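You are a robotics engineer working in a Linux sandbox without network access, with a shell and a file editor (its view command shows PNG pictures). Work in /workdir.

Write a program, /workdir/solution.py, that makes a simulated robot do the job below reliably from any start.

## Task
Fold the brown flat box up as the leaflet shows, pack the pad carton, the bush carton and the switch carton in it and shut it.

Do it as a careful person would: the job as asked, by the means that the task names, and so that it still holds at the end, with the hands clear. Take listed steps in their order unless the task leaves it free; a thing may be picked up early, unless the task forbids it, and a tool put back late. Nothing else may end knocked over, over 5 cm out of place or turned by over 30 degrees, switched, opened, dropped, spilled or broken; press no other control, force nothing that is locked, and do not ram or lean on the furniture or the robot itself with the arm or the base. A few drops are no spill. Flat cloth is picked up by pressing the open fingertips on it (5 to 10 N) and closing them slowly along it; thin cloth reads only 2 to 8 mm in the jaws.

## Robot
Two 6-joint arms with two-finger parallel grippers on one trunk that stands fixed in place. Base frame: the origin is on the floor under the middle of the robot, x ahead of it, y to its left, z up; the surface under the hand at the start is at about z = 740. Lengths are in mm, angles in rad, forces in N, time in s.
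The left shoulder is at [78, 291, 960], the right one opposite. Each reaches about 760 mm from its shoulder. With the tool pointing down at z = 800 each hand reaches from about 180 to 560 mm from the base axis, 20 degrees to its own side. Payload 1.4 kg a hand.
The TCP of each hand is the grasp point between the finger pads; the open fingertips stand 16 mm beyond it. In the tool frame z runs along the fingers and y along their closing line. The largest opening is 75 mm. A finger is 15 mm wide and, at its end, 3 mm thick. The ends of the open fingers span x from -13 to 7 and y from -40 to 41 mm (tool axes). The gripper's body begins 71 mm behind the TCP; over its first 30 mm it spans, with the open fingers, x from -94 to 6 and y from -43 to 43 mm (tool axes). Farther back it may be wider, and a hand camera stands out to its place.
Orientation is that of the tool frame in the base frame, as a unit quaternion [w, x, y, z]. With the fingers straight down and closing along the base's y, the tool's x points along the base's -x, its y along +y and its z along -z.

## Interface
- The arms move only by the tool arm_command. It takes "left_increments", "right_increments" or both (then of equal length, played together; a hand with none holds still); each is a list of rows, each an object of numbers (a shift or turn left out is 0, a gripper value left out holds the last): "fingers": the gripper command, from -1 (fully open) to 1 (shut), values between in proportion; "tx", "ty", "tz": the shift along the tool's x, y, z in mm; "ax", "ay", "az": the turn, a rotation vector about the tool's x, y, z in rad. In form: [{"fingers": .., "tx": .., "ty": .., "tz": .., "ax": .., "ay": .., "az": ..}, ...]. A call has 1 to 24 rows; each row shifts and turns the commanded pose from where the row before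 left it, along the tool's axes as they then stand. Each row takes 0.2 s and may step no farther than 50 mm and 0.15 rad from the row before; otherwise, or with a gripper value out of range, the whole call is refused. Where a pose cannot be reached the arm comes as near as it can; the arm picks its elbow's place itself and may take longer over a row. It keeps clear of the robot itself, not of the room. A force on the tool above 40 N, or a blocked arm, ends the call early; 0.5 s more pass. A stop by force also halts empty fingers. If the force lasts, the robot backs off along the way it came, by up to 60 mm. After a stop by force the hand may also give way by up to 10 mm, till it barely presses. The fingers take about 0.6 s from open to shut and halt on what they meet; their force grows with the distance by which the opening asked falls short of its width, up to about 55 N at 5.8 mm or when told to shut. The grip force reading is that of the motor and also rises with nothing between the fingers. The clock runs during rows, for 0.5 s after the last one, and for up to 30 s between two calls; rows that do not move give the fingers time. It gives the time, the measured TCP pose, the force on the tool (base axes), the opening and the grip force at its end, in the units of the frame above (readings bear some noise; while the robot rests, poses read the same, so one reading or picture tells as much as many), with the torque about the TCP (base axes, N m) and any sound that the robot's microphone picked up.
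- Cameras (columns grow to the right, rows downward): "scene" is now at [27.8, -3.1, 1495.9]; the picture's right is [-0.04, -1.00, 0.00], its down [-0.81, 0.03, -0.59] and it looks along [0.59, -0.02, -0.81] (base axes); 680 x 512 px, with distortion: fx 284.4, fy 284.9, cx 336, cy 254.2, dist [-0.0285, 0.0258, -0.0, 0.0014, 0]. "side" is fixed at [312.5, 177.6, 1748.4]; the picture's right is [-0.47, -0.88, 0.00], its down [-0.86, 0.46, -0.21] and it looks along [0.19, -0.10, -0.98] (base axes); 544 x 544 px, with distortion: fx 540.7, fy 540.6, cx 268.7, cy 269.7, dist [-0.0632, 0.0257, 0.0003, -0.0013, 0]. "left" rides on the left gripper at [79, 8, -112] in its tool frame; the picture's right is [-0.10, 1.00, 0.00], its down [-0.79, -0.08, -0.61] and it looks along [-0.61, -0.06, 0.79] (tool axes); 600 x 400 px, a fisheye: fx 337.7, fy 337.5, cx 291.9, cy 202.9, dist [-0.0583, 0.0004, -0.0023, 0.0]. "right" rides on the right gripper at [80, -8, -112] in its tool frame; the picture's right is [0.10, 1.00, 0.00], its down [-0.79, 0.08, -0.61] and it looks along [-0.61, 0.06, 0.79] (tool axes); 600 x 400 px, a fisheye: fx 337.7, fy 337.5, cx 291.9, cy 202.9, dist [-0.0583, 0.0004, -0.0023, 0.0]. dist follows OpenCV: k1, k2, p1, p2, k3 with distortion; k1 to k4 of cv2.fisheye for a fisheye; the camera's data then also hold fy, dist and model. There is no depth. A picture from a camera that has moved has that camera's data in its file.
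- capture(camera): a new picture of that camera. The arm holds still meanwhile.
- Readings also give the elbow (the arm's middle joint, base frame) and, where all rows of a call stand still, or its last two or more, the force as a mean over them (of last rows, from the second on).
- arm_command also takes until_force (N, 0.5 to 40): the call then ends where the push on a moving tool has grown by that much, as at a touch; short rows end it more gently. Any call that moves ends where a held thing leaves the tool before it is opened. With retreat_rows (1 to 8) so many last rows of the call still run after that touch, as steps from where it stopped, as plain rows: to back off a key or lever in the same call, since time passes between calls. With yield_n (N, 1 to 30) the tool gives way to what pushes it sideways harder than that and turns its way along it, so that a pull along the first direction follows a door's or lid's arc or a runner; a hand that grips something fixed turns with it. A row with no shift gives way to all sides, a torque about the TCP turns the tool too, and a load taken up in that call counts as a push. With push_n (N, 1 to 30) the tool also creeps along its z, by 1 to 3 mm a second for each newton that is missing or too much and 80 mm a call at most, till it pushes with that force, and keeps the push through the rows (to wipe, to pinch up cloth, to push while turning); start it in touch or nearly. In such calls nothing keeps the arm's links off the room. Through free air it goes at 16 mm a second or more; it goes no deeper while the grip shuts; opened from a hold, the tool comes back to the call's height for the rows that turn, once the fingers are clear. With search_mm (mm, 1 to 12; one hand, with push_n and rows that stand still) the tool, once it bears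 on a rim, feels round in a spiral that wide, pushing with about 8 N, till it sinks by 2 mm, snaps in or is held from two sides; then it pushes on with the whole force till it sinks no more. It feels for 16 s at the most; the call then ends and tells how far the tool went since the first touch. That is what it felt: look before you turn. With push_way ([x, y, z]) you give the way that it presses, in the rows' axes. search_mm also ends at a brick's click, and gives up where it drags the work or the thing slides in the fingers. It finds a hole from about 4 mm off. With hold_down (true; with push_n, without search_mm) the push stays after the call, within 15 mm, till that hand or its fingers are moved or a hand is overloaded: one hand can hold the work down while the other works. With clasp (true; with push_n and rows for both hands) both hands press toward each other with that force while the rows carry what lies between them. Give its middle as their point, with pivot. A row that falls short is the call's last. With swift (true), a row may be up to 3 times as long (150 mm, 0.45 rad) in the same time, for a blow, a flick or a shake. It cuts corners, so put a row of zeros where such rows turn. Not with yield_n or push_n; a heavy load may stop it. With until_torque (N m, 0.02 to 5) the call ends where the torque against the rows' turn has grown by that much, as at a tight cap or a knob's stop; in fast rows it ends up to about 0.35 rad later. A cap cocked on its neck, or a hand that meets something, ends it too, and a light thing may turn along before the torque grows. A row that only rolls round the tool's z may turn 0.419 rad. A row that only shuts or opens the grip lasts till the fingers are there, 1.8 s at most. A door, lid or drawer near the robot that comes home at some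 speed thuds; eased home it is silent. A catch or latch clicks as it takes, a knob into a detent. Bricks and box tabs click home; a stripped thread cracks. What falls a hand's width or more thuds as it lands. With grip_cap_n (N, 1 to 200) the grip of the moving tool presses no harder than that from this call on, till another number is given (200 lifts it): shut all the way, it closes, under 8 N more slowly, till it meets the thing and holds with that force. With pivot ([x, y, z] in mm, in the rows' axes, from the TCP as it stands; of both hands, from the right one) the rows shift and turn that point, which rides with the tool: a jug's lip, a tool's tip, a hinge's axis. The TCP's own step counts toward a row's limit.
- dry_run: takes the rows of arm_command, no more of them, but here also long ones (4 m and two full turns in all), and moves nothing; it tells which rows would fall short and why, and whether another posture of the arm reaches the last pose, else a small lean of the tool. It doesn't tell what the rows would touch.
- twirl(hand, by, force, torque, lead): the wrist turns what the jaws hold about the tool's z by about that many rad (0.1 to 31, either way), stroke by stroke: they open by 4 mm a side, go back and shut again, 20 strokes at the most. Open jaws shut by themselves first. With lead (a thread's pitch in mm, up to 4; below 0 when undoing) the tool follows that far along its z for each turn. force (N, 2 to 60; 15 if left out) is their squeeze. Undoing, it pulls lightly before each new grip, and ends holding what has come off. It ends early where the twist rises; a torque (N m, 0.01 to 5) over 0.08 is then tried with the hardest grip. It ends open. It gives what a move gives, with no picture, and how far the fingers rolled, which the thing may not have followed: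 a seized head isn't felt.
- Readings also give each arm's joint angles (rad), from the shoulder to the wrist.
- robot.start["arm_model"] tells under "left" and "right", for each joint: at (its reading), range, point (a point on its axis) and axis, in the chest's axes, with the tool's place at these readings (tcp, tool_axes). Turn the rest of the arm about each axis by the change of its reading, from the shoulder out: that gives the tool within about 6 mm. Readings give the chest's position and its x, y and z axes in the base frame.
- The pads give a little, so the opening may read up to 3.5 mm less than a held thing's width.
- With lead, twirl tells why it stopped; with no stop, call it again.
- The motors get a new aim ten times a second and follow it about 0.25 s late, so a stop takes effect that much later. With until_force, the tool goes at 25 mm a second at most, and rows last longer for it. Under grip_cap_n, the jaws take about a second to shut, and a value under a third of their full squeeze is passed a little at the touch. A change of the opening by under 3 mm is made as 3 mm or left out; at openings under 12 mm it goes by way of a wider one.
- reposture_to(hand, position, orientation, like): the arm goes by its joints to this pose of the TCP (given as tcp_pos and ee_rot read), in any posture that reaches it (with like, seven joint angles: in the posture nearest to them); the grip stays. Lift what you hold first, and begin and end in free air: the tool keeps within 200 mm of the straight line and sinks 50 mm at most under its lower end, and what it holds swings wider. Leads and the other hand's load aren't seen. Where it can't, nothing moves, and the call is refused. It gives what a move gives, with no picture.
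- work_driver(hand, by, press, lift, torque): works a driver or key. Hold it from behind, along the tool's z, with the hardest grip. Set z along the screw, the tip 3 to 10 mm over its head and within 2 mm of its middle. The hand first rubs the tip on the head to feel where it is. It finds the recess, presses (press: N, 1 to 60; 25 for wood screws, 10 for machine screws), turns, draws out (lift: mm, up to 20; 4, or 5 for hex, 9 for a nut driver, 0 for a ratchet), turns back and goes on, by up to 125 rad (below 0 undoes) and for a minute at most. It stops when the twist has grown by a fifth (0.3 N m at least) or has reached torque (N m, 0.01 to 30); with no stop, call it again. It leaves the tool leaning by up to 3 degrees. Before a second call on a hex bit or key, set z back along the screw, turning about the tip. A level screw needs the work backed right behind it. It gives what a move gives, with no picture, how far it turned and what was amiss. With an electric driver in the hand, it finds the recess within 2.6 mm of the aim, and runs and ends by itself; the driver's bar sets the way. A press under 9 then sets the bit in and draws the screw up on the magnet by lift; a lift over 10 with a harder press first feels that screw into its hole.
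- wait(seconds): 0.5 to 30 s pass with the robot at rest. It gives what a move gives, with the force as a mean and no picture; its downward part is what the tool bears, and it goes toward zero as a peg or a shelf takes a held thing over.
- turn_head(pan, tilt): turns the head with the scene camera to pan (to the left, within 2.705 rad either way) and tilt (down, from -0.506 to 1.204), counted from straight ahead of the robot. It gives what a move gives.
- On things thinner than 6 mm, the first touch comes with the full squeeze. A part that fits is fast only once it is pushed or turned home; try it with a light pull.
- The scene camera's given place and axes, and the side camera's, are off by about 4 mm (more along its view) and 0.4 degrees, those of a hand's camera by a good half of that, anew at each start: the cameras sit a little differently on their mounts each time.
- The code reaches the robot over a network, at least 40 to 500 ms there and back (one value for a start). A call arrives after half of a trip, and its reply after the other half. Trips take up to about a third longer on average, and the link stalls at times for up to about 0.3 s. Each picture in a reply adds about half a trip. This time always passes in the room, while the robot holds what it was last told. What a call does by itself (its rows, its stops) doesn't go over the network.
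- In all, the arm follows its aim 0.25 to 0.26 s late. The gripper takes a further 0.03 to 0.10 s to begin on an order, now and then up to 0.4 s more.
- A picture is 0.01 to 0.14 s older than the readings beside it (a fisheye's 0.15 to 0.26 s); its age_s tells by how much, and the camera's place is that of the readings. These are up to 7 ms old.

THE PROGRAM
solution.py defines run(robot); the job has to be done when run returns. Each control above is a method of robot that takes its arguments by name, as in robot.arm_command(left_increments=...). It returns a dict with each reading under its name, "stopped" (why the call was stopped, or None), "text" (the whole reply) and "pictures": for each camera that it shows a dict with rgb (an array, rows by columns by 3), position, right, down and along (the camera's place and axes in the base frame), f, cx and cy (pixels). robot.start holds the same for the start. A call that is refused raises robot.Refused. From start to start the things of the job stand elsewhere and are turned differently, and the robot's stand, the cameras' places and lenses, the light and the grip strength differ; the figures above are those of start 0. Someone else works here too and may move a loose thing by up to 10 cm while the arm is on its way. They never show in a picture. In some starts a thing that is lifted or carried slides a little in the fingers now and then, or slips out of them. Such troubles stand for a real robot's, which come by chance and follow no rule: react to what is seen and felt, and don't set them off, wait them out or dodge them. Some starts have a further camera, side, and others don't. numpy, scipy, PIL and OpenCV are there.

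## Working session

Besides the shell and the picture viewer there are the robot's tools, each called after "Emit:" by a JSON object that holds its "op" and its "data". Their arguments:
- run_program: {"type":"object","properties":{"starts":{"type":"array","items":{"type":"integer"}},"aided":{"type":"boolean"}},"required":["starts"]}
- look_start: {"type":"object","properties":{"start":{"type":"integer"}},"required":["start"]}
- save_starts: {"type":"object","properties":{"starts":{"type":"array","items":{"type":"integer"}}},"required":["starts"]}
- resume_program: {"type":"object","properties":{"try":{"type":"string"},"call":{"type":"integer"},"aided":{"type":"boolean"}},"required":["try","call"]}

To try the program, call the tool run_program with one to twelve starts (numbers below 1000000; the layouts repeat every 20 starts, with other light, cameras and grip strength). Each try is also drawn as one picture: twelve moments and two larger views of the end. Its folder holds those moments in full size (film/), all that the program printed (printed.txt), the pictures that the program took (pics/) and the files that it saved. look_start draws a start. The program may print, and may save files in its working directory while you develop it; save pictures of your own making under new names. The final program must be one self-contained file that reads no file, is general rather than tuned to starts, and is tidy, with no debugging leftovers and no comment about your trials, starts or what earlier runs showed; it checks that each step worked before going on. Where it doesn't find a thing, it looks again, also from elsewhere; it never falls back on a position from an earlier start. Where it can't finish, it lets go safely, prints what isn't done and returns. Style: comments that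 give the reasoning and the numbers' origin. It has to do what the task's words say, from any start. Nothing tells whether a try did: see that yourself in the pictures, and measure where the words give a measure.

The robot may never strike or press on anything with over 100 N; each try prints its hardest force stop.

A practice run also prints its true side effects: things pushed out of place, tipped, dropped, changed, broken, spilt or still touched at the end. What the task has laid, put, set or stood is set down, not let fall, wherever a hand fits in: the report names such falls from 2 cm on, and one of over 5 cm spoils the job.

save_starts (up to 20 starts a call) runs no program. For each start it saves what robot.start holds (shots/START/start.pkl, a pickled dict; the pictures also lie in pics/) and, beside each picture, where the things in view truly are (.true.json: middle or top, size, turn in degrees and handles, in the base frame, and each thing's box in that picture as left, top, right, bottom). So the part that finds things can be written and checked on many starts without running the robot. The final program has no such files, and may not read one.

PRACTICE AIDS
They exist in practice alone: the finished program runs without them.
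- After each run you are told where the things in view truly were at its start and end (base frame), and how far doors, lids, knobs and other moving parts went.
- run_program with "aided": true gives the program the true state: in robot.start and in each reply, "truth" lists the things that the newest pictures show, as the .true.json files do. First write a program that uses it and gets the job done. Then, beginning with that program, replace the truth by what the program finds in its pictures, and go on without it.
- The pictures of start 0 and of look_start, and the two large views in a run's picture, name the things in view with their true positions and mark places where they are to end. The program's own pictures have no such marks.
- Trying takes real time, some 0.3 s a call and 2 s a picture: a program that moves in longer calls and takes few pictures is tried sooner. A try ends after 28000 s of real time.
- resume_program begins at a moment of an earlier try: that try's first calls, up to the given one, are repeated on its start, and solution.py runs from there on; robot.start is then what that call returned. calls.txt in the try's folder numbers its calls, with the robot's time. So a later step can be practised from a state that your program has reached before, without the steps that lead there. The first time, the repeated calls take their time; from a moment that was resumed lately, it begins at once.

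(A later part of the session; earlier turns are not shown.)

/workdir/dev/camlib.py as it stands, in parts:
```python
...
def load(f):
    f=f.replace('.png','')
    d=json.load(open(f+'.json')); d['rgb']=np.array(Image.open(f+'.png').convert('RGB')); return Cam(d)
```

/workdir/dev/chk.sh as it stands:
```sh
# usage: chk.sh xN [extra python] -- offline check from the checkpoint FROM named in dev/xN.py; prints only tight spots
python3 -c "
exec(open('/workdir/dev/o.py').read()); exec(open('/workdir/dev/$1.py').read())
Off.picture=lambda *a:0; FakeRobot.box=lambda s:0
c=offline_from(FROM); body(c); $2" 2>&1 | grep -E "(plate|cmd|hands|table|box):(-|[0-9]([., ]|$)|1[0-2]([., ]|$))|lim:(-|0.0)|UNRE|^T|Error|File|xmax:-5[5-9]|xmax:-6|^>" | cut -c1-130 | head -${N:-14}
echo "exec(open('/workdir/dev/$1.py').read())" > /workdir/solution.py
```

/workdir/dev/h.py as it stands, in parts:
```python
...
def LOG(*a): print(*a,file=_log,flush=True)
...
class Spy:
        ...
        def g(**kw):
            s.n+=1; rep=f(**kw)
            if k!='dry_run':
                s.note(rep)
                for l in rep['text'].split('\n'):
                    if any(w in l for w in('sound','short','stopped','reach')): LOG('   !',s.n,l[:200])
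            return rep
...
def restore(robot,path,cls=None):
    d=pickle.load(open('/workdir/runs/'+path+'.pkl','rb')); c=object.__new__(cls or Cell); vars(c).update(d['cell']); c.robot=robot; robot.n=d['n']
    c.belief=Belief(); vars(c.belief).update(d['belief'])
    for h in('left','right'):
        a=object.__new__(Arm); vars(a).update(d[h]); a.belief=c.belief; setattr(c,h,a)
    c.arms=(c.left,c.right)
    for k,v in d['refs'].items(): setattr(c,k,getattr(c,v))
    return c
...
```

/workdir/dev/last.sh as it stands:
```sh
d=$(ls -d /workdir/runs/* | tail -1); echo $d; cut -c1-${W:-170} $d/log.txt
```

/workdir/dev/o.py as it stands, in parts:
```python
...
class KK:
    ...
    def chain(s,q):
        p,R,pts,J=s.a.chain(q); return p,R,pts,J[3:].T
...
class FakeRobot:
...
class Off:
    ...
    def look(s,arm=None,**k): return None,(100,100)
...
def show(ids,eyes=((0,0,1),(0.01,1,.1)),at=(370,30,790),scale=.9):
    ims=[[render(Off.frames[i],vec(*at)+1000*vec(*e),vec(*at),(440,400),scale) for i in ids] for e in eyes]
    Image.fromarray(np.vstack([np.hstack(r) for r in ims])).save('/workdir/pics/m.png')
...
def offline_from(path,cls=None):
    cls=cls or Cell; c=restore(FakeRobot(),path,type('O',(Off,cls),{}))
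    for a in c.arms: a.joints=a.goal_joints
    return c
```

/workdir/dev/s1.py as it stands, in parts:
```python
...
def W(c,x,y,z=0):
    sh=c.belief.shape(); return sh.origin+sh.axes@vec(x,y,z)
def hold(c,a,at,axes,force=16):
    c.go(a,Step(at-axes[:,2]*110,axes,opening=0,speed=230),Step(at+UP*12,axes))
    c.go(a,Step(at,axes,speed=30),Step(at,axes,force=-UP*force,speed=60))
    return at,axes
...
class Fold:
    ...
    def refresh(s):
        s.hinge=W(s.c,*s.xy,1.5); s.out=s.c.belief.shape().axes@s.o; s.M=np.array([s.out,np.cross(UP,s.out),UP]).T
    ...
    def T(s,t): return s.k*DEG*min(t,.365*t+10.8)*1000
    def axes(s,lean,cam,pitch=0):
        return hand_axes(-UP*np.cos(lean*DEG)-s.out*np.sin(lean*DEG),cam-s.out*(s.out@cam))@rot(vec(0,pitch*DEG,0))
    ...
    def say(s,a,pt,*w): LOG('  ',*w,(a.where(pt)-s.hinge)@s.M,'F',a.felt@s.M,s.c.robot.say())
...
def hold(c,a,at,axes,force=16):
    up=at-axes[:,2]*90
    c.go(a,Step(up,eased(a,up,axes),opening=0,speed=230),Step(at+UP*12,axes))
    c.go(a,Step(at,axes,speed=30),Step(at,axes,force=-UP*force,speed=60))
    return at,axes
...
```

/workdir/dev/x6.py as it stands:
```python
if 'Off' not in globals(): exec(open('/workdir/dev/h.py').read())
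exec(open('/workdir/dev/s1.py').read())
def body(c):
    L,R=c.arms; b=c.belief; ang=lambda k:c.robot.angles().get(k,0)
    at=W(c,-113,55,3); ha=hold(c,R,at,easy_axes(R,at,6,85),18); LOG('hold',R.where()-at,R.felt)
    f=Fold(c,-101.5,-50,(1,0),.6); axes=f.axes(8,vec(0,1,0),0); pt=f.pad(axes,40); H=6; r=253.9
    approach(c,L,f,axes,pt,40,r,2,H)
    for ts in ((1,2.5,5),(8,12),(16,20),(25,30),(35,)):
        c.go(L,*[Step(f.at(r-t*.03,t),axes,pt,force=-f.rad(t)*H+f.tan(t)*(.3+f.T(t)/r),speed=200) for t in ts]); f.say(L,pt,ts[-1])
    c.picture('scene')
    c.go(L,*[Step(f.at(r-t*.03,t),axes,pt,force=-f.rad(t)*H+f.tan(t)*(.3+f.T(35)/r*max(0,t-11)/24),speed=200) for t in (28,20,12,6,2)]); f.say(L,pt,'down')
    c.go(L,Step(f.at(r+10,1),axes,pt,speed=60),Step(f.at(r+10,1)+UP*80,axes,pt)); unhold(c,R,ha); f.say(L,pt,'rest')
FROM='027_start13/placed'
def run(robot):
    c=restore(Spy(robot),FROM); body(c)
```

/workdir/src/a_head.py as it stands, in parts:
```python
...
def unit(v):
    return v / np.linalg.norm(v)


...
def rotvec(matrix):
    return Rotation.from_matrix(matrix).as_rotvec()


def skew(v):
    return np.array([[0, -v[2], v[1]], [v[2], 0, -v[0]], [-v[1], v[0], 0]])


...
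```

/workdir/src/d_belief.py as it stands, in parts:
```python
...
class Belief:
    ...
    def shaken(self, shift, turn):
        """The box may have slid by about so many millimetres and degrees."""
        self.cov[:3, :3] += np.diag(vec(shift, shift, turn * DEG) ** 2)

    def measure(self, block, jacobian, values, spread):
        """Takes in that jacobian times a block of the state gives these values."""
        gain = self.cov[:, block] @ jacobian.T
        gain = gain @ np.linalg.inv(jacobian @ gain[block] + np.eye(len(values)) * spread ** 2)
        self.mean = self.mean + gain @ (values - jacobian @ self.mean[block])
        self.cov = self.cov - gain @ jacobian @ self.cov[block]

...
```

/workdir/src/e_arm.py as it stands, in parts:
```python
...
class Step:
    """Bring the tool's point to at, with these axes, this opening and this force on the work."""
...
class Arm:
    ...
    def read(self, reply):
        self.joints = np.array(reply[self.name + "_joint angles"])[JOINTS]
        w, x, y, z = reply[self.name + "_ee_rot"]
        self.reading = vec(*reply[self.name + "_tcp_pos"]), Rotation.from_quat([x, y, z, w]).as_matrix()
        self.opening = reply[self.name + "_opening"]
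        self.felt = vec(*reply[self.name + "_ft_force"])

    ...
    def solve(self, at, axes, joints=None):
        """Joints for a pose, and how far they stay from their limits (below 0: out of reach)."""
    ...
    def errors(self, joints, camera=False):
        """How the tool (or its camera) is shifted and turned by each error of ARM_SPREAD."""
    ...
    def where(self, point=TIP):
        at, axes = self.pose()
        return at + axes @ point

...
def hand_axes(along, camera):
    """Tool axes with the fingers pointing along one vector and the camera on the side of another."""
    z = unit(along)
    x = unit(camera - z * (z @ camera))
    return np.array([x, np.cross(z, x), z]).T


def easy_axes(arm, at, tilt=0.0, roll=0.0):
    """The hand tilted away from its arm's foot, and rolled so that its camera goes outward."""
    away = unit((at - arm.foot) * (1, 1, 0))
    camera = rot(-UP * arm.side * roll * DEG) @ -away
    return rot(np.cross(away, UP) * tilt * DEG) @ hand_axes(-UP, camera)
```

```bash
cd /workdir && cat > /tmp/a.py <<'E'
exec(open('/workdir/dev/o.py').read()); exec(open('/workdir/dev/x6.py').read())
Off.picture=lambda *a:0; FakeRobot.box=lambda s:0
c=offline_from(FROM); body(c); show([1,5,8])
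D=pickle.load(open('/workdir/runs/027_start13/dry.pkl','rb')); print(len(D)); print(D[0][-1]); print(D[1][-1][:900])
print(c.left.points.round(), c.left.joint_axes.round(2), c.left.tool, c.left.limits, c.left.zero)
E
python3 /tmp/a.py | cut -c1-900
```

```text
   0 hold lim:0.26,r xmax:-544
   1 hold lead:-98,r box:26.5,mid-,back xmax:-547
hold [ 0.6 -0.  -0.6] [-0.2  0.5 -1.9]
   2 approach cmd:50 plate:22.9,body,plate
   3 approach plate:23.0,body,plate box:23.7,mid-,e+-
   touch dz -1.1 [259.7  -0.2  -1.5] F [2.2 0.5 0.1] 
   4 approach lead:-48,l cmd:46 plate:28.2,body,plate box:23.6,mid-,e+-
   in [253.7  -0.2  -1.6] F [2.2 0.5 0.1] 
   5 body lead:-46,l cmd:40 plate:28.0,tail-,plate box:28.1,mid-,e+-
   5 [252.8  -0.2  20.5] F [2.2 0.5 0.1] 
   6 body lead:-44,l cmd:35 plate:32.6,tail-,plate
   12 [248.2  -0.2  51.1] F [2.2 0.5 0.1] 
   7 body lead:-42,l cmd:34
   20 [238.4  -0.2  85. ] F [2.2 0.5 0.1] 
   8 body hands:57.7,arm,arm cmd:39
   30 [219.8  -0.2 125. ] F [2.2 0.5 0.1] 
   9 body hands:36.5,body,arm cmd:48
   35 [207.9  -0.1 143.6] F [2.2 0.5 0.1] 
   10 body hands:58.7,arm,arm cmd:34 plate:29.1,tail-,plate
   down [253.6  -0.2   7.2] F [2.2 0.5 0.1] 
   11 body cmd:55 plate:23.0,body,plate box:28.2,mid-,e+-
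   12 unhold lim:0.26,r cmd:57 box:26.5,mid-,back xmax:-547
   rest [263.8  -0.2  82.9] F [2.2 0.5 0.1] 
110
left hand would fall short: row 14, 15, 16, 17, 18, 19, 20, 21, 22, 23 (row 14: the arm would meet the other arm; short by 6.0 mm and 0.0 rad; another posture of the arm reaches the last pose)
left hand would fall short: row 14, 15, 16, 17, 18, 19, 20, 21, 22, 23 (row 14: the arm would meet the other arm; short by 12.0 mm and 0.0 rad; another posture of the arm reaches the last pose)
[[  60.  300.  919.]
 [  75.  286.  960.]
 [ 126.  237. 1214.]
 [ 309.   64. 1216.]
 [ 338.   36. 1142.]
 [ 310.   64. 1107.]] [[ 0.   0.  -1. ]
 [ 0.7  0.7  0. ]
 [ 0.7  0.7  0. ]
 [ 0.7  0.7  0. ]
 [ 0.7 -0.7  0. ]
 [-0.  -0.   1. ]] (array([267.4,  64.2, 975.4]), array([[-1.,  0.,  0.],
       [ 0.,  1.,  0.],
       [-0.,  0., -1.]])) [[-2.6  3. ]
 [-1.5  2.1]
 [ 0.   3.1]
 [-1.5  1.5]
 [ 0.   3.1]
 [-2.1  2.1]] [0.8 0.3 1.5 1.3 1.6 0.8]
```

View /workdir/runs/031_start13/film.png

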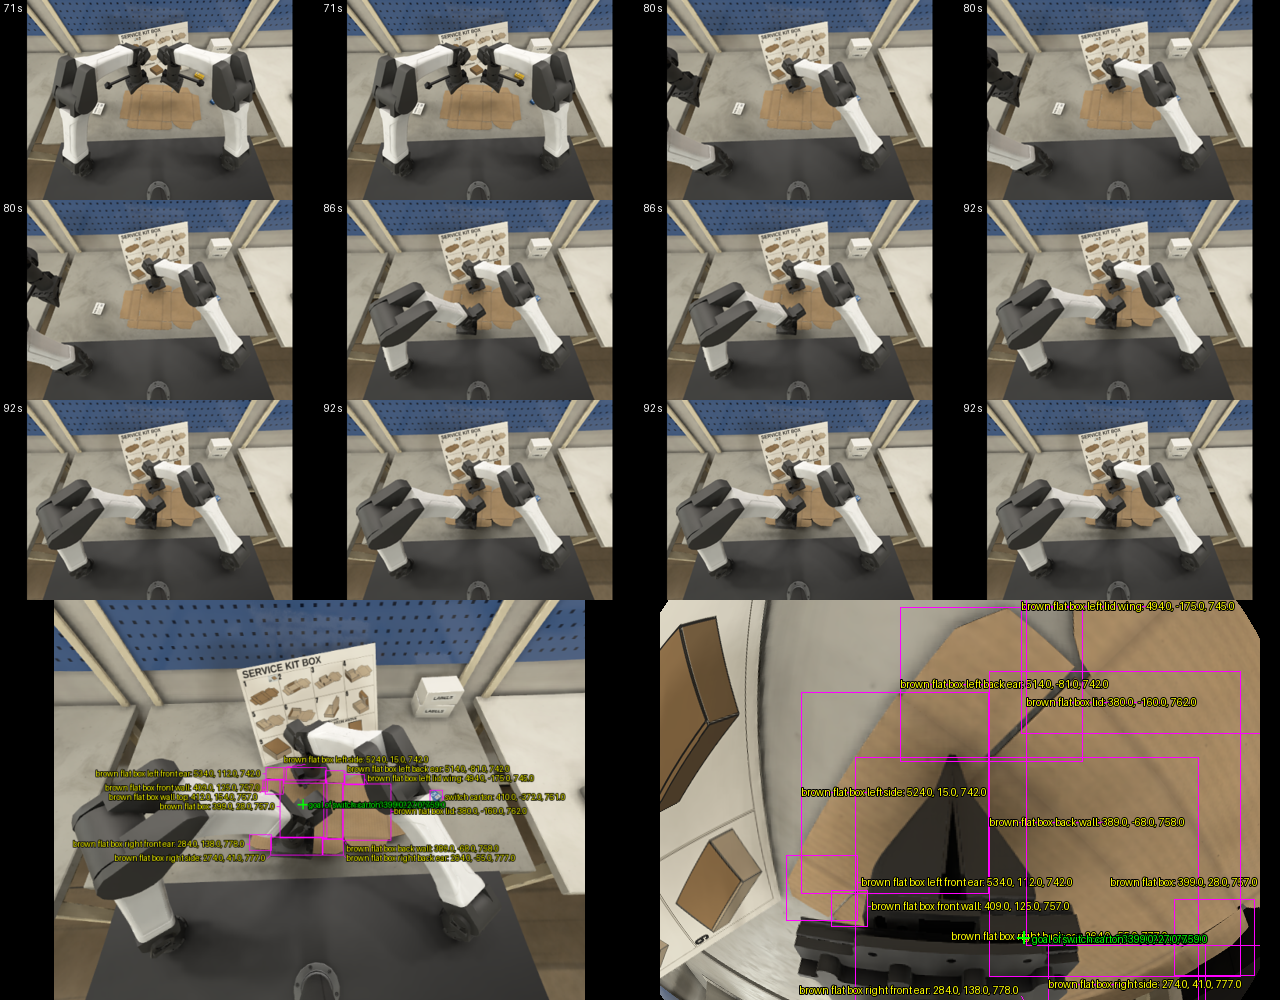

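```bash
cd /workdir && cat > dev/x7.py <<'E'
exec(open('/workdir/dev/h.py').read()); exec(open('/workdir/dev/s1.py').read())
def row(p,q):
    (p0,R0),(p1,R1)=p,q; return dict(zip(("tx","ty","tz","ax","ay","az"),np.r_[R0.T@(p1-p0),rotvec(R0.T@R1)].tolist()))
def run(robot):
    c=restore(Spy(robot),'027_start13/placed'); L,R=c.arms; robot=c.robot
    rng=np.random.default_rng(1); D=[]; t0=time.time()
    def pose(a,p): return easy_axes(a,p,rng.uniform(-15,35) if rng.random()<.7 else rng.uniform(30,70),rng.uniform(-115,115))@rot(vec(rng.normal(0,.3),rng.normal(0,.2),0))
    while len(D)<900 and time.time()-t0<420:
        p=vec(rng.uniform(240,540),rng.uniform(-150,100),rng.uniform(670,860)); Rr=pose(R,p)
        e=vec(rng.uniform(240,540),p[1]+rng.uniform(-30,90),rng.uniform(700,920)); d=unit(vec(rng.normal(0,.4),1,rng.normal(0,.25))); Rl=pose(L,e+d*100)
        P=[e+d*14*i for i in range(21,-1,-1)]
        if P[0][0]<240 or R.solve(p,Rr)[1]<.08 or L.solve(P[-1],Rl)[1]<.08 or L.solve(P[0],Rl)[1]<.08: continue
        lr=[{},row(L.command,(P[0],Rl))]+[row((P[i],Rl),(P[i+1],Rl)) for i in range(21)]; rr=[row(R.command,(p,Rr))]+[{}]*22
        try: D.append((p,Rr,P,Rl,robot.dry_run(left_increments=lr,right_increments=rr)['text']))
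        except robot.Refused as e: LOG(e)
    pickle.dump(D,open('dry.pkl','wb')); LOG(len(D))
E
echo "exec(open('/workdir/dev/x7.py').read())" > solution.py
```

```text
(no output)
```

Emit:
{"op": "resume_program", "data": {"try": "027_start13", "call": 43, "aided": true}}

```text
start 13: the program ran to its end; ended at 120 s after 671 calls; force stops 0; side effects: none; picture: runs/032_start13/film.png
truly, at the start (base frame, mm): brown flat box middle [374.0, 34.0, 741.0], turned 172.0 degrees; pad carton middle [377.0, 341.0, 748.0], turned -11.0 degrees; brown flat box inside top [374.0, 32.0, 743.0], turned 172.0 degrees; bush carton middle [601.0, -307.0, 750.0], turned 54.0 degrees; switch carton middle [410.0, -372.0, 751.0], turned -56.0 degrees; brown flat box lid flap middle [335.0, -240.0, 741.0], turned to 0.0 degrees (shut 90.0, open 0.0); brown flat box lid middle [348.0, -153.0, 741.0], turned to -0.0 degrees (shut 90.0, open 0.0); brown flat box right side middle [248.0, 52.0, 741.0], turned to 0.0 degrees (shut 90.0, open 0.0); brown flat box right lid wing middle [232.0, -140.0, 741.0], turned to 0.0 degrees (shut 90.0, open 0.0); brown flat box right front ear middle [262.0, 148.0, 741.0], turned to -0.0 degrees (shut 90.0, open 0.0); brown flat box left lid wing middle [462.0, -173.0, 741.0], turned to 0.0 degrees (shut 90.0, open 0.0); brown flat box right back ear middle [235.0, -44.0, 741.0], turned to 0.0 degrees (shut 90.0, open 0.0); brown flat box back wall middle [360.0, -62.0, 741.0], turned to -0.0 degrees (shut 90.0, open 0.0); brown flat box front wall middle [388.0, 130.0, 741.0], turned to -0.0 degrees (shut 90.0, open 0.0); brown flat box wall top middle [392.0, 159.0, 741.0], turned to -0.0 degrees (shut 90.0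, open 0.0); brown flat box inner wall middle [396.0, 187.0, 741.0], turned to -0.0 degrees (shut 90.0, open 0.0)
truly, at the end (base frame, mm): brown flat box middle [395.0, 27.0, 742.0], turned 175.0 degrees; pad carton middle [377.0, 341.0, 748.0], turned -11.0 degrees; brown flat box inside top [395.0, 25.0, 743.0], turned 175.0 degrees; bush carton middle [601.0, -307.0, 750.0], turned 54.0 degrees; switch carton middle [410.0, -372.0, 751.0], turned -56.0 degrees; brown flat box lid flap middle [372.0, -249.0, 742.0], turned to 0.0 degrees (shut 90.0, open 0.0); brown flat box inner wall middle [408.0, 181.0, 742.0], turned to 0.0 degrees (shut 90.0, open 0.0); brown flat box right lid wing middle [263.0, -155.0, 742.0], turned to 0.2 degrees (shut 90.0, open 0.0); brown flat box lid middle [379.0, -162.0, 741.0], turned to 0.0 degrees (shut 90.0, open 0.0); brown flat box right front ear middle [277.0, 134.0, 742.0], turned to 0.0 degrees (shut 90.0, open 0.0); brown flat box wall top middle [406.0, 152.0, 742.0], turned to 0.2 degrees (shut 90.0, open 0.0); brown flat box front wall middle [404.0, 123.0, 741.0], turned to 0.0 degrees (shut 90.0, open 0.0); brown flat box left lid wing middle [495.0, -175.0, 742.0], turned to 0.2 degrees (shut 90.0, open 0.0); brown flat box back wall middle [387.0, -70.0, 742.0], turned to -0.0 degrees (shut 90.0, open 0.0); brown flat box right back ear middle [261.0, -59.0, 742.0], turned to 0.0 degrees (shut 90.0, open 0.0); brown flat box left front ear middle [530.0, 113.0, 742.0], turned to 0.0 degrees (shut 90.0, open 0.0)
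truly, parts that move: brown flat box lid flap turns from 90 (shut) to 0 (open) degrees: 0 at the start, 0 to 0 on the way, 0 at the end; brown flat box lid turns from 90 (shut) to 0 (open) degrees: -0 at the start, -0 to -0 on the way, 0 at the end; brown flat box right side turns from 90 (shut) to 0 (open) degrees: 0 at the start, 0 to 0 on the way, 0 at the end; brown flat box right lid wing turns from 90 (shut) to 0 (open) degrees: 0 at the start, 0 to 0.2 on the way, 0.2 at the end; brown flat box right front ear turns from 90 (shut) to 0 (open) degrees: -0 at the start, -0 to -0 on the way, 0 at the end; brown flat box left lid wing turns from 90 (shut) to 0 (open) degrees: 0 at the start, 0 to 0.2 on the way, 0.2 at the end; brown flat box right back ear turns from 90 (shut) to 0 (open) degrees: 0 at the start, 0 to 0 on the way, 0 at the end; brown flat box back wall turns from 90 (shut) to 0 (open) degrees: -0 at the start, -0 to -0 on the way, -0 at the end
```

```bash
sh /workdir/dev/last.sh | tail -5; cd /workdir; python3 -c "
import pickle,re,collections,glob
D=pickle.load(open(sorted(glob.glob('runs/*/dry.pkl'))[-1],'rb'))
C=collections.Counter(re.sub(r'[-\d.]+(, )?','',d[-1])[:150] for d in D)
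for k,v in C.most_common(8): print(v,repr(k))"
```

```text
/workdir/runs/032_start13
671
313 'left hand would fall short: row  (row : the arm would meet the other arm; short by  mm and  rad; another posture of the arm reaches the last pose)'
255 'every row is in reach'
30 "right hand would fall short: row  (row : the arm would meet the robot's body; short by  mm and  rad; no clear posture reaches the last pose from here;"
29 "left hand would fall short: row  (row : the arm would meet the robot's body; short by  mm and  rad; another posture of the arm reaches the last pose)"
13 "left hand would fall short: row  (row : the arm would meet the robot's body; short by  mm and  rad; no clear posture reaches the last pose from here; "
10 'left hand would fall short: row  (row : the arm would meet the other arm; short by  mm and  rad; another posture of the arm reaches the last pose)\nrig'
7 "right hand would fall short: row  (row : the arm would meet the robot's body; short by  mm and  rad; another posture of the arm reaches the last pose)"
5 "left hand would fall short: row  (row : the arm would meet the robot's body; short by  mm and  rad; another posture of the arm reaches the last pose)\n"
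```

```bash
cd /workdir && cat > dev/fitc.py <<'E'
exec(open('/workdir/dev/o.py').read())
import re
from scipy.optimize import least_squares
c=offline_from('027_start13/placed'); L,R=c.arms
D=pickle.load(open('/workdir/runs/032_start13/dry.pkl','rb'))+pickle.load(open('/workdir/runs/027_start13/dry.pkl','rb'))
def frames(a,q):
    p,Rr,pts,J=a.chain(q); ax=J[3:].T; F=[]
    for o,z,x in((pts[1],ax[1],pts[2]-pts[1]),(pts[3],ax[3],pts[2]-pts[3]),(pts[3],ax[3],ax[4]),(pts[4],ax[4],ax[5])):
        F.append((o,hand_axes(z,x)))
    F.append((p,Rr)); return F
B=[];Fr=[]
for p,Rr,P,Rl,t in D:
    if 'right hand' in t or 'body' in t: continue
    m=re.search(r'row (\d+): the arm would meet the other arm; short by ([\d.]+)',t)
    fr=frames(R,R.solve(p,Rr)[0])
    if m:
        k=int(m[1])-2; s=float(m[2])
        if k<1: continue
        d=unit(P[k-1]-P[k]); B.append((frames(L,L.solve(P[k]+d*s,Rl)[0]),fr,s))
    elif 'every row' in t: Fr.append((frames(L,L.solve(P[-1],Rl)[0]),fr,0))
pickle.dump((B,Fr),open('/workdir/dev/bound2.pkl','wb')); print(len(B),len(Fr),np.percentile([b[2] for b in B],[0,10,50,90,100]))
for f in frames(L,L.zero): print(f[0],[ ((p-f[0])@f[1]).round() for p in L.chain(L.zero)[2][1:]])
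E
python3 dev/fitc.py
```

```text
420 262 [ 3.  4. 10. 15. 18.]
[ 74.6 286.3 960.1] [array([0., 0., 0.]), array([264.,  -0.,   0.]), array([334., 242.,  -0.]), array([273., 301.,   0.]), array([228., 273.,   0.])]
[ 309.2   64.  1216.1] [array([ 325., -254.,    0.]), array([252.,   0.,   0.]), array([0., 0., 0.]), array([-40., -74.,   0.]), array([   0., -109.,    0.])]
[ 309.2   64.  1216.1] [array([-325.,  254.,    0.]), array([-252.,    0.,    0.]), array([0., 0., 0.]), array([40., 74.,  0.]), array([  0., 109.,   0.])]
[ 338.3   36.5 1142.4] [array([-180.,    2., -364.]), array([  74.,   -1., -292.]), array([ 74.,  -1., -40.]), array([0., 0., 0.]), array([-35.,  -0., -40.])]
[267.4  64.2 975.4] [array([194., 221.,  14.]), array([ 139.,  173., -240.]), array([ -44.,    0., -240.]), array([ -73.,  -27., -166.]), array([ -44.,    0., -131.])]
```

```bash
cd /workdir && cat > dev/fitc2.py <<'E'
import pickle,numpy as np
np.set_printoptions(suppress=True,precision=0,linewidth=200)
B,Fr=pickle.load(open('/workdir/dev/bound2.pkl','rb')); A=B+Fr; isb=np.arange(len(A))<len(B)
O=[np.array([[f[0] for f in s[i]] for s in A]) for i in(0,1)]; M=[np.array([[f[1] for f in s[i]] for s in A]) for i in(0,1)]
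init=[(0,264,0,0,50)]+[(1,x,0,0,45) for x in(0,50,100,150,200,250)]+[(2,0,0,0,55),(2,40,74,0,50),(2,0,60,0,45)]+[(3,0,0,0,45),(3,-35,0,-40,45)]+[(4,-45,0,-140,42),(4,-42,0,-86,38),(4,-25,0,-45,38),(4,0,0,-10,30),(4,86,0,-112,14),(4,-70,0,-70,25),(4,30,0,-108,14)]
init=np.array(init,float); link=init[:,0].astype(int); K=len(link); N=len(A); ar=np.arange(N)
def ev(P,T):
    C=[O[i][:,link]+np.einsum('nkij,kj->nki',M[i][:,link],P[:,:3]) for i in(0,1)]
    d=C[0][:,:,None]-C[1][:,None]; n=np.linalg.norm(d,axis=3); g=n-P[:,3][:,None]-P[:,3][None]
    m=g.reshape(N,-1).min(1); w=np.exp(-(g-m[:,None,None])/T); w/=w.sum((1,2),keepdims=True); u=d/n[...,None]*w[...,None]
    J=np.concatenate([np.einsum('nkij,nki->nkj',M[0][:,link],u.sum(2))-np.einsum('nkij,nki->nkj',M[1][:,link],u.sum(1)),-(w.sum(2)+w.sum(1))[...,None]],2)
    return m,J.reshape(N,-1),w.sum((0,2))+w.sum((0,1))
best=(1e9,)
for seed in range(6):
    rng=np.random.default_rng(seed); P=init[:,1:]+rng.normal(0,8*(seed>0),(K,4))*(1,1,1,.3)
    for it in range(60):
        m,J,u=ev(P,max(1,10-it/4)); r=np.where(isb,m+1,np.minimum(m,0)); J=J*((isb|(m<0))[:,None]); w=1/(1+(r/8)**2)
        P=P-np.linalg.solve(J.T@(J*w[:,None])+.5*np.eye(4*K),J.T@(w*r)+.002*(P-init[:,1:]).ravel()).reshape(K,4)
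    s=np.sqrt((r[isb]**2).mean()); print(seed,round(s,1),np.percentile(r[isb],[0,1,10,50,90,99,100]),np.sort(r[~isb])[:4])
    if s<best[0]: best=(s,P,u)
print(np.c_[link,best[1],best[2]]); pickle.dump((link,best[1]),open('/workdir/dev/spheres.pkl','wb'))
E
python3 dev/fitc2.py
```

```text
0 5.8 [-18. -11.  -6.   0.   7.  19.  37.] [-10.  -7.  -6.  -5.]
1 5.6 [-21. -12.  -5.   0.   7.  17.  27.] [-16. -14. -13. -10.]
2 5.2 [-15. -13.  -5.   0.   6.  21.  30.] [-29. -14. -12.  -9.]
3 5.4 [-15. -13.  -5.   0.   6.  21.  25.] [-8. -7. -5. -5.]
4 4.8 [-22. -11.  -5.   0.   5.  15.  28.] [-17. -12.  -9.  -7.]
5 5.5 [-18. -14.  -5.   0.   6.  20.  23.] [-14. -10.  -7.  -7.]
[[   0.  264.   -6.    0.   41.    0.]
 [   1.  -11.    2.    1.   49.  112.]
 [   1.   49.   28.    1.   41.   24.]
 [   1.  105.   22.    2.   21.    0.]
 [   1.  157.   32.   -9.   36.    1.]
 [   1.  205.   48.    7.   78.   55.]
 [   1.  286.  -27.    1.   50.    4.]
 [   2.  -12.   -6.    3.   45.   31.]
 [   2.   74.   76.   -1.   30.  200.]
 [   2.   20.   28.   14.   23.    2.]
 [   3.   14.   -1.  -33.   31.  187.]
 [   3.  -16.   -4.  -31.   34.  184.]
 [   4.  -44.    1. -150.   32.   47.]
 [   4.  -81.  -25.  -70.   17.  125.]
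 [   4.  -43.   40.  -46.    2.   31.]
 [   4.    1.  -10.   -5.   10.   74.]
 [   4.   92.    5. -121.   10.  145.]
 [   4.  -87.   24.  -56.   11.   90.]
 [   4.   13.  -30.  -77.    5.   50.]]
```

```bash
cd /workdir && cat >> dev/o.py <<'E'
LINK,SPH=pickle.load(open('/workdir/dev/spheres.pkl','rb'))
def rballs(a,q):
    p,Rr,pts,J=a.chain(q); ax=J[3:].T
    F=[(o,hand_axes(z,x)) for o,z,x in((pts[1],ax[1],pts[2]-pts[1]),(pts[3],ax[3],pts[2]-pts[3]),(pts[3],ax[3],ax[4]),(pts[4],ax[4],ax[5]))]+[(p,Rr)]
    return np.array([(*(F[k][0]+F[k][1]@s[:3]),s[3]) for k,s in zip(LINK,SPH)])
E
sh dev/chk.sh x6 "L,R=c.arms"; cat > /tmp/a.py <<'E'
exec(open('/workdir/dev/o.py').read()); exec(open('/workdir/dev/x6.py').read())
c=offline_from(FROM); L,R=c.arms
at=W(c,-113,55,3); ha=hold(c,R,at,easy_axes(R,at,6,85),18)
A=rballs(L,vec(0.953, 0.368, 2.161, 0.506, 1.702, -0.709))
for q in (R.commanded_joints,R.goal_joints):
    B=rballs(R,q); g=np.linalg.norm(A[:,None,:3]-B[None,:,:3],axis=2)-A[:,None,3]-B[None,:,3]; i,j=np.unravel_index(g.argmin(),g.shape); print(g.min(),i,j,A[i],B[j])
E
python3 /tmp/a.py | tail -2
```

```text
   2 approach cmd:9 plate:22.9,body,plate
   5 body lead:-46,l cmd:12 plate:28.0,tail-,plate box:28.1,mid-,e+-
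   6 body lead:-44,l cmd:-6 plate:32.6,tail-,plate
   7 body lead:-42,l cmd:-20
   8 body hands:57.7,arm,arm cmd:-22
   9 body hands:36.5,body,arm cmd:-17
   10 body hands:58.7,arm,arm cmd:-22 plate:29.1,tail-,plate
   11 body cmd:7 plate:23.0,body,plate box:28.2,mid-,e+-
19.30991601590597 8 5 [282.7 -16.  972.7  30.1] [ 335.3 -102.9 1049.7   78. ]
51.60157973582017 8 5 [282.7 -16.  972.7  30.1] [ 322.1 -112.5 1093.7   78. ]
```

```bash
cd /workdir && sed -i 's/easy_axes(R,at,6,85),18)/easy_axes(R,at,6,85),14)/; s/axes=f.axes(8,vec(0,1,0),0); pt=f.pad(axes,40)/axes=f.axes(8,vec(0,1,0),-20); pt=f.pad(axes,40,5)/' dev/x6.py && sh dev/chk.sh x6 "show([1,5,9])"
```

```text
(no output)
```

View /workdir/pics/m.png

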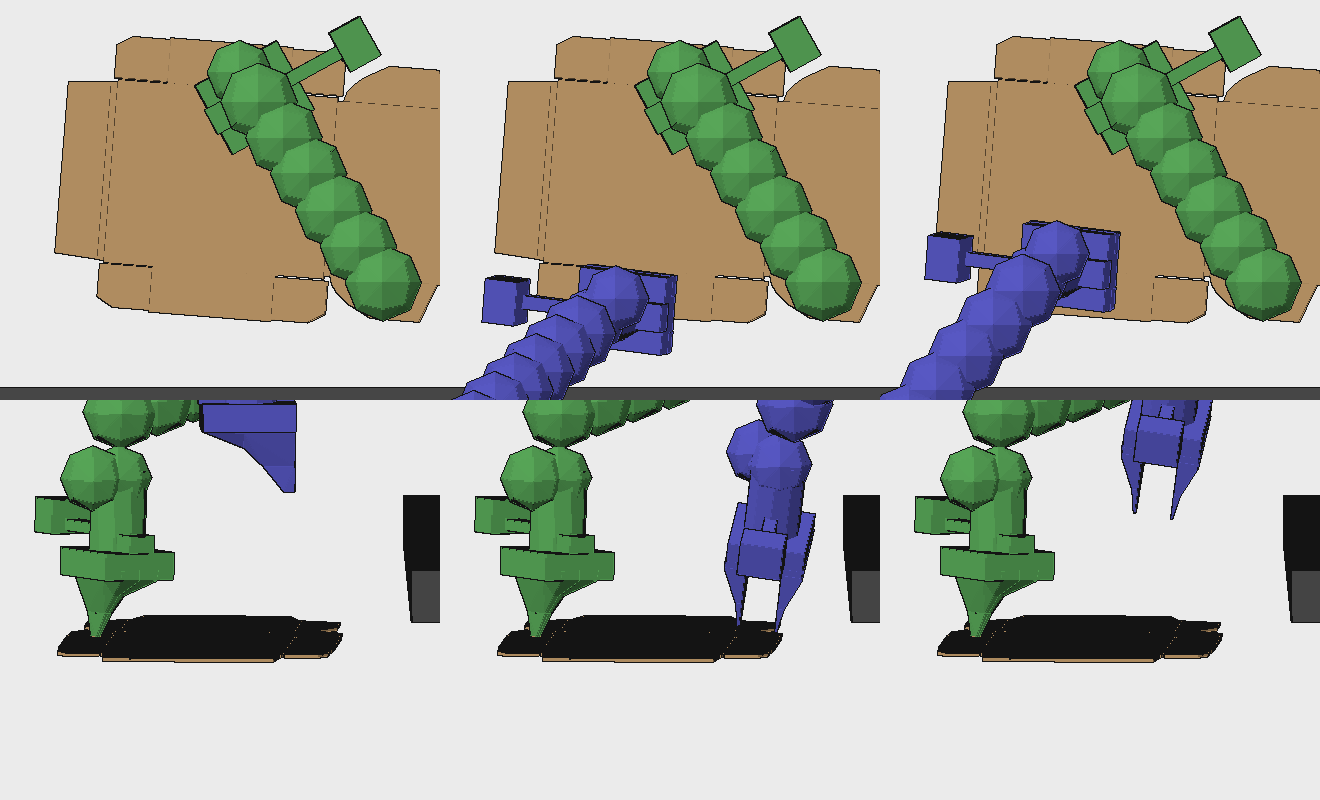

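Emit:
{"op": "resume_program", "data": {"try": "027_start13", "call": 43, "aided": true}}

```text
start 13: the program ran to its end; ended at 100 s after 15 calls; force stops 0; side effects: none; picture: runs/033_start13/film.png
truly, at the start (base frame, mm): brown flat box middle [374.0, 34.0, 741.0], turned 172.0 degrees; pad carton middle [377.0, 341.0, 748.0], turned -11.0 degrees; brown flat box inside top [374.0, 32.0, 743.0], turned 172.0 degrees; bush carton middle [601.0, -307.0, 750.0], turned 54.0 degrees; switch carton middle [410.0, -372.0, 751.0], turned -56.0 degrees; brown flat box lid flap middle [335.0, -240.0, 741.0], turned to 0.0 degrees (shut 90.0, open 0.0); brown flat box lid middle [348.0, -153.0, 741.0], turned to -0.0 degrees (shut 90.0, open 0.0); brown flat box right side middle [248.0, 52.0, 741.0], turned to 0.0 degrees (shut 90.0, open 0.0); brown flat box right lid wing middle [232.0, -140.0, 741.0], turned to 0.0 degrees (shut 90.0, open 0.0); brown flat box right front ear middle [262.0, 148.0, 741.0], turned to -0.0 degrees (shut 90.0, open 0.0); brown flat box left lid wing middle [462.0, -173.0, 741.0], turned to 0.0 degrees (shut 90.0, open 0.0); brown flat box right back ear middle [235.0, -44.0, 741.0], turned to 0.0 degrees (shut 90.0, open 0.0); brown flat box back wall middle [360.0, -62.0, 741.0], turned to -0.0 degrees (shut 90.0, open 0.0); brown flat box front wall middle [388.0, 130.0, 741.0], turned to -0.0 degrees (shut 90.0, open 0.0); brown flat box wall top middle [392.0, 159.0, 741.0], turned to -0.0 degrees (shut 90.0, open 0.0); brown flat box inner wall middle [396.0, 187.0, 741.0], turned to -0.0 degrees (shut 90.0, open 0.0)
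truly, at the end (base frame, mm): brown flat box middle [398.0, 28.0, 742.0], turned 174.0 degrees; pad carton middle [377.0, 341.0, 748.0], turned -11.0 degrees; brown flat box inside top [397.0, 26.0, 743.0], turned 174.0 degrees; bush carton middle [601.0, -307.0, 750.0], turned 54.0 degrees; switch carton middle [410.0, -372.0, 751.0], turned -56.0 degrees; brown flat box left back ear middle [514.0, -81.0, 742.0], turned to 0.1 degrees (shut 90.0, open 0.0); brown flat box right side middle [271.0, 41.0, 742.0], turned to -0.0 degrees (shut 90.0, open 0.0); brown flat box right front ear middle [281.0, 138.0, 742.0], turned to 0.0 degrees (shut 90.0, open 0.0); brown flat box left side middle [524.0, 15.0, 742.0], turned to 0.0 degrees (shut 90.0, open 0.0); brown flat box back wall middle [387.0, -69.0, 742.0], turned to 0.0 degrees (shut 90.0, open 0.0); brown flat box left lid wing middle [493.0, -175.0, 742.0], turned to 0.2 degrees (shut 90.0, open 0.0); brown flat box right back ear middle [261.0, -55.0, 742.0], turned to 0.0 degrees (shut 90.0, open 0.0); brown flat box front wall middle [408.0, 125.0, 742.0], turned to 0.0 degrees (shut 90.0, open 0.0); brown flat box lid middle [378.0, -160.0, 742.0], turned to -0.1 degrees (shut 90.0, open 0.0); brown flat box left front ear middle [534.0, 112.0, 742.0], turned to 0.0 degrees (shut 90.0, open 0.0); brown flat box wall top middle [411.0, 154.0, 742.0], turned to 0.2 degrees (shut 90.0, open 0.0)
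truly, parts that move: brown flat box lid flap turns from 90 (shut) to 0 (open) degrees: 0 at the start, 0 to 0 on the way, 0 at the end; brown flat box lid turns from 90 (shut) to 0 (open) degrees: -0 at the start, -0.1 to -0 on the way, -0.1 at the end; brown flat box right side turns from 90 (shut) to 0 (open) degrees: 0 at the start, 0 to 0 on the way, -0 at the end; brown flat box right lid wing turns from 90 (shut) to 0 (open) degrees: 0 at the start, 0 to 0.2 on the way, 0.2 at the end; brown flat box right front ear turns from 90 (shut) to 0 (open) degrees: -0 at the start, -0 to -0 on the way, 0 at the end; brown flat box left lid wing turns from 90 (shut) to 0 (open) degrees: 0 at the start, 0 to 0.2 on the way, 0.2 at the end; brown flat box right back ear turns from 90 (shut) to 0 (open) degrees: 0 at the start, 0 to 0 on the way, 0 at the end; brown flat box back wall turns from 90 (shut) to 0 (open) degrees: -0 at the start, -0 to 0.1 on the way, 0 at the end
```

```bash
sh /workdir/dev/last.sh
```

```text
/workdir/runs/033_start13
hold [-1.9 -0.  -0.8] [-1.7 -0.5 14.8]
   touch dz 3.1 [266.7  -6.2  -1.5] F [ 2.9 -3.3 18.2] #48 box [395, 27, 741] 175.0 t0 
   in [258.3  -6.   -1. ] F [10.9 -2.3  9.7] #49 box [395, 27, 741] 175.0 t0 
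   5 [209.3  13.4  34.4] F [ 0.7  0.4 -1.9] #50 box [398, 28, 741] 174.0 t0 
   12 [206.2  10.5  64.7] F [-0.   1.8 -2.4] #51 box [398, 28, 741] 174.0 t0 
   20 [197.4   6.7  96.1] F [ 1.3  0.4 -1.5] #52 box [398, 28, 741] 174.0 t0 
   30 [182.6   3.8 132.8] F [ 0.  -0.5 -1.5] #53 box [398, 28, 741] 174.0 t0 
   35 [170.4   2.  150.6] F [ 1.9 -1.5 -1. ] #54 box [398, 28, 741] 174.0 t0 
   down [209.2  14.4  21.3] F [-0.6 -0.6  0.9] #56 box [398, 28, 741] 174.0 t0 
   rest [261.3  -2.7  81.8] F [-0.  -1.  -1.2] #58 box [398, 28, 742] 174.0 t0 
```

```bash
cd /workdir && cat >> dev/s1.py <<'E'
def lowest_corner(axes,op):
    P=np.array([(x,s*(op/2+t),16) for x in(-5,7) for t in(0,2.5) for s in(1,-1)]); return P[(P@axes[2]).argmin()]
def touch(c,a,at,axes,pt,op):
    c.go(a,Step(at+UP*4,axes,pt,speed=40),Step(at-UP*2,axes,pt,force=-UP*2,speed=20))
    low=lowest_corner(axes,op); z=a.where(low)[2]-TABLE; lag=(a.where(pt)-at)[2]+2
    J=a.errors(a.joints); J=(J[:3]-skew(a.pose()[1]@low)@J[3:])[2:]
    if 'Off' not in globals(): c.belief.measure(ARMS[a.name],J,J@c.belief.mean[ARMS[a.name]]-z-.05*a.felt[2],.4)
    LOG('   touch z %.1f lag %.1f F %s -> %.1f'%(z,lag,a.felt,a.where(low)[2]-TABLE))
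def approach(c,a,f,axes,pt,op,R,D,H,gap=6):
    dz=((pt-lowest_corner(axes,op))@axes[2])*UP
    e=f.at(R,0); c.go(a,Step(e+f.out*gap+UP*70,axes,pt,op,speed=230),Step(e+f.out*gap+UP*12,axes,pt))
    c.belief.shaken(3,1); c.look(a); f.refresh(); e=f.at(R,0)+dz
    touch(c,a,e+f.out*gap,axes,pt,op)
    c.go(a,Step(e+f.out*gap+UP*4,axes,pt,speed=30),Step(e+f.out*3,axes,pt,force=-UP*D,speed=20),Step(e,axes,pt,force=-UP*D-f.out*(H+D*.8),speed=20)); f.say(a,pt,'in')
E
sed -i 's/pt=f.pad(axes,40,5)/pt=f.pad(axes,40,6)+vec(0,0,1)/' dev/x6.py; sh dev/chk.sh x6
```

```text
(no output)
```

Emit:
{"op": "resume_program", "data": {"try": "027_start13", "call": 43, "aided": true}}

```text
start 13: the program ran to its end; ended at 101 s after 15 calls; force stops 0; side effects: none; picture: runs/034_start13/film.png
truly, at the start (base frame, mm): brown flat box middle [374.0, 34.0, 741.0], turned 172.0 degrees; pad carton middle [377.0, 341.0, 748.0], turned -11.0 degrees; brown flat box inside top [374.0, 32.0, 743.0], turned 172.0 degrees; bush carton middle [601.0, -307.0, 750.0], turned 54.0 degrees; switch carton middle [410.0, -372.0, 751.0], turned -56.0 degrees; brown flat box lid flap middle [335.0, -240.0, 741.0], turned to 0.0 degrees (shut 90.0, open 0.0); brown flat box lid middle [348.0, -153.0, 741.0], turned to -0.0 degrees (shut 90.0, open 0.0); brown flat box right side middle [248.0, 52.0, 741.0], turned to 0.0 degrees (shut 90.0, open 0.0); brown flat box right lid wing middle [232.0, -140.0, 741.0], turned to 0.0 degrees (shut 90.0, open 0.0); brown flat box right front ear middle [262.0, 148.0, 741.0], turned to -0.0 degrees (shut 90.0, open 0.0); brown flat box left lid wing middle [462.0, -173.0, 741.0], turned to 0.0 degrees (shut 90.0, open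 0.0); brown flat box right back ear middle [235.0, -44.0, 741.0], turned to 0.0 degrees (shut 90.0, open 0.0); brown flat box back wall middle [360.0, -62.0, 741.0], turned to -0.0 degrees (shut 90.0, open 0.0); brown flat box front wall middle [388.0, 130.0, 741.0], turned to -0.0 degrees (shut 90.0, open 0.0); brown flat box wall top middle [392.0, 159.0, 741.0], turned to -0.0 degrees (shut 90.0, open 0.0); brown flat box inner wall middle [396.0, 187.0, 741.0], turned to -0.0 degrees (shut 90.0, open 0.0)
truly, at the end (base frame, mm): brown flat box middle [402.0, 33.0, 742.0], turned 171.0 degrees; pad carton middle [377.0, 341.0, 748.0], turned -11.0 degrees; brown flat box inside top [402.0, 31.0, 743.0], turned 171.0 degrees; bush carton middle [601.0, -307.0, 750.0], turned 54.0 degrees; switch carton middle [410.0, -372.0, 751.0], turned -56.0 degrees; brown flat box left back ear middle [513.0, -82.0, 742.0], turned to 0.1 degrees (shut 90.0, open 0.0); brown flat box right side middle [277.0, 52.0, 742.0], turned to -0.0 degrees (shut 90.0, open 0.0); brown flat box right front ear middle [292.0, 149.0, 742.0], turned to 0.0 degrees (shut 90.0, open 0.0); brown flat box left side middle [528.0, 13.0, 742.0], turned to 0.0 degrees (shut 90.0, open 0.0); brown flat box back wall middle [388.0, -63.0, 742.0], turned to 0.0 degrees (shut 90.0, open 0.0); brown flat box left lid wing middle [488.0, -175.0, 742.0], turned to 0.2 degrees (shut 90.0, open 0.0); brown flat box right back ear middle [262.0, -43.0, 742.0], turned to 0.0 degrees (shut 90.0, open 0.0); brown flat box lid middle [373.0, -154.0, 742.0], turned to -0.0 degrees (shut 90.0, open 0.0); brown flat box front wall middle [417.0, 129.0, 742.0], turned to 0.0 degrees (shut 90.0, open 0.0); brown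 flat box left front ear middle [543.0, 110.0, 742.0], turned to 0.0 degrees (shut 90.0, open 0.0); brown flat box wall top middle [422.0, 157.0, 742.0], turned to 0.2 degrees (shut 90.0, open 0.0)
truly, parts that move: brown flat box lid flap turns from 90 (shut) to 0 (open) degrees: 0 at the start, 0 to 0 on the way, 0 at the end; brown flat box lid turns from 90 (shut) to 0 (open) degrees: -0 at the start, -0.1 to -0 on the way, -0 at the end; brown flat box right side turns from 90 (shut) to 0 (open) degrees: 0 at the start, 0 to 0 on the way, -0 at the end; brown flat box right lid wing turns from 90 (shut) to 0 (open) degrees: 0 at the start, 0 to 0.2 on the way, 0.2 at the end; brown flat box right front ear turns from 90 (shut) to 0 (open) degrees: -0 at the start, -0 to -0 on the way, 0 at the end; brown flat box left lid wing turns from 90 (shut) to 0 (open) degrees: 0 at the start, 0 to 0.2 on the way, 0.2 at the end; brown flat box right back ear turns from 90 (shut) to 0 (open) degrees: 0 at the start, 0 to 0 on the way, 0 at the end; brown flat box back wall turns from 90 (shut) to 0 (open) degrees: -0 at the start, -0 to 0.1 on the way, 0 at the end
```

```bash
sh /workdir/dev/last.sh
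```

```text
/workdir/runs/034_start13
hold [-2.7  0.6 -0.8] [-1.4 -1.6 16.6]
   touch z 0.7 lag 2.7 F [-2.8  2.8 13.4] -> -0.4
   in [201.2  14.3  16. ] F [ 1.5 -0.1 -0.1] #49 box [403, 33, 742] 171.0 t0 
   5 [206.6  11.3  34.5] F [-0.8  0.2 -1.8] #50 box [403, 33, 742] 171.0 t0 
   12 [205.4  10.   65.4] F [ 0.5  0.7 -1.5] #51 box [403, 33, 742] 171.0 t0 
   20 [197.6   6.4  96.6] F [ 1.5 -0.3 -0.3] #52 box [403, 33, 742] 171.0 t0 
   30 [182.8   3.5 131.7] F [ 0.2  1.  -1.8] #53 box [403, 33, 742] 171.0 t0 
   35 [171.3   2.5 150.4] F [ 3.4 -2.  -1.8] #54 box [403, 33, 742] 171.0 t0 
   down [209.1  14.   20.2] F [0.6 0.6 1.3] #56 box [403, 33, 742] 171.0 t0 
   rest [262.9  -2.   81.9] F [-0.4 -1.  -1.1] #58 box [402, 33, 742] 171.0 t0 
```

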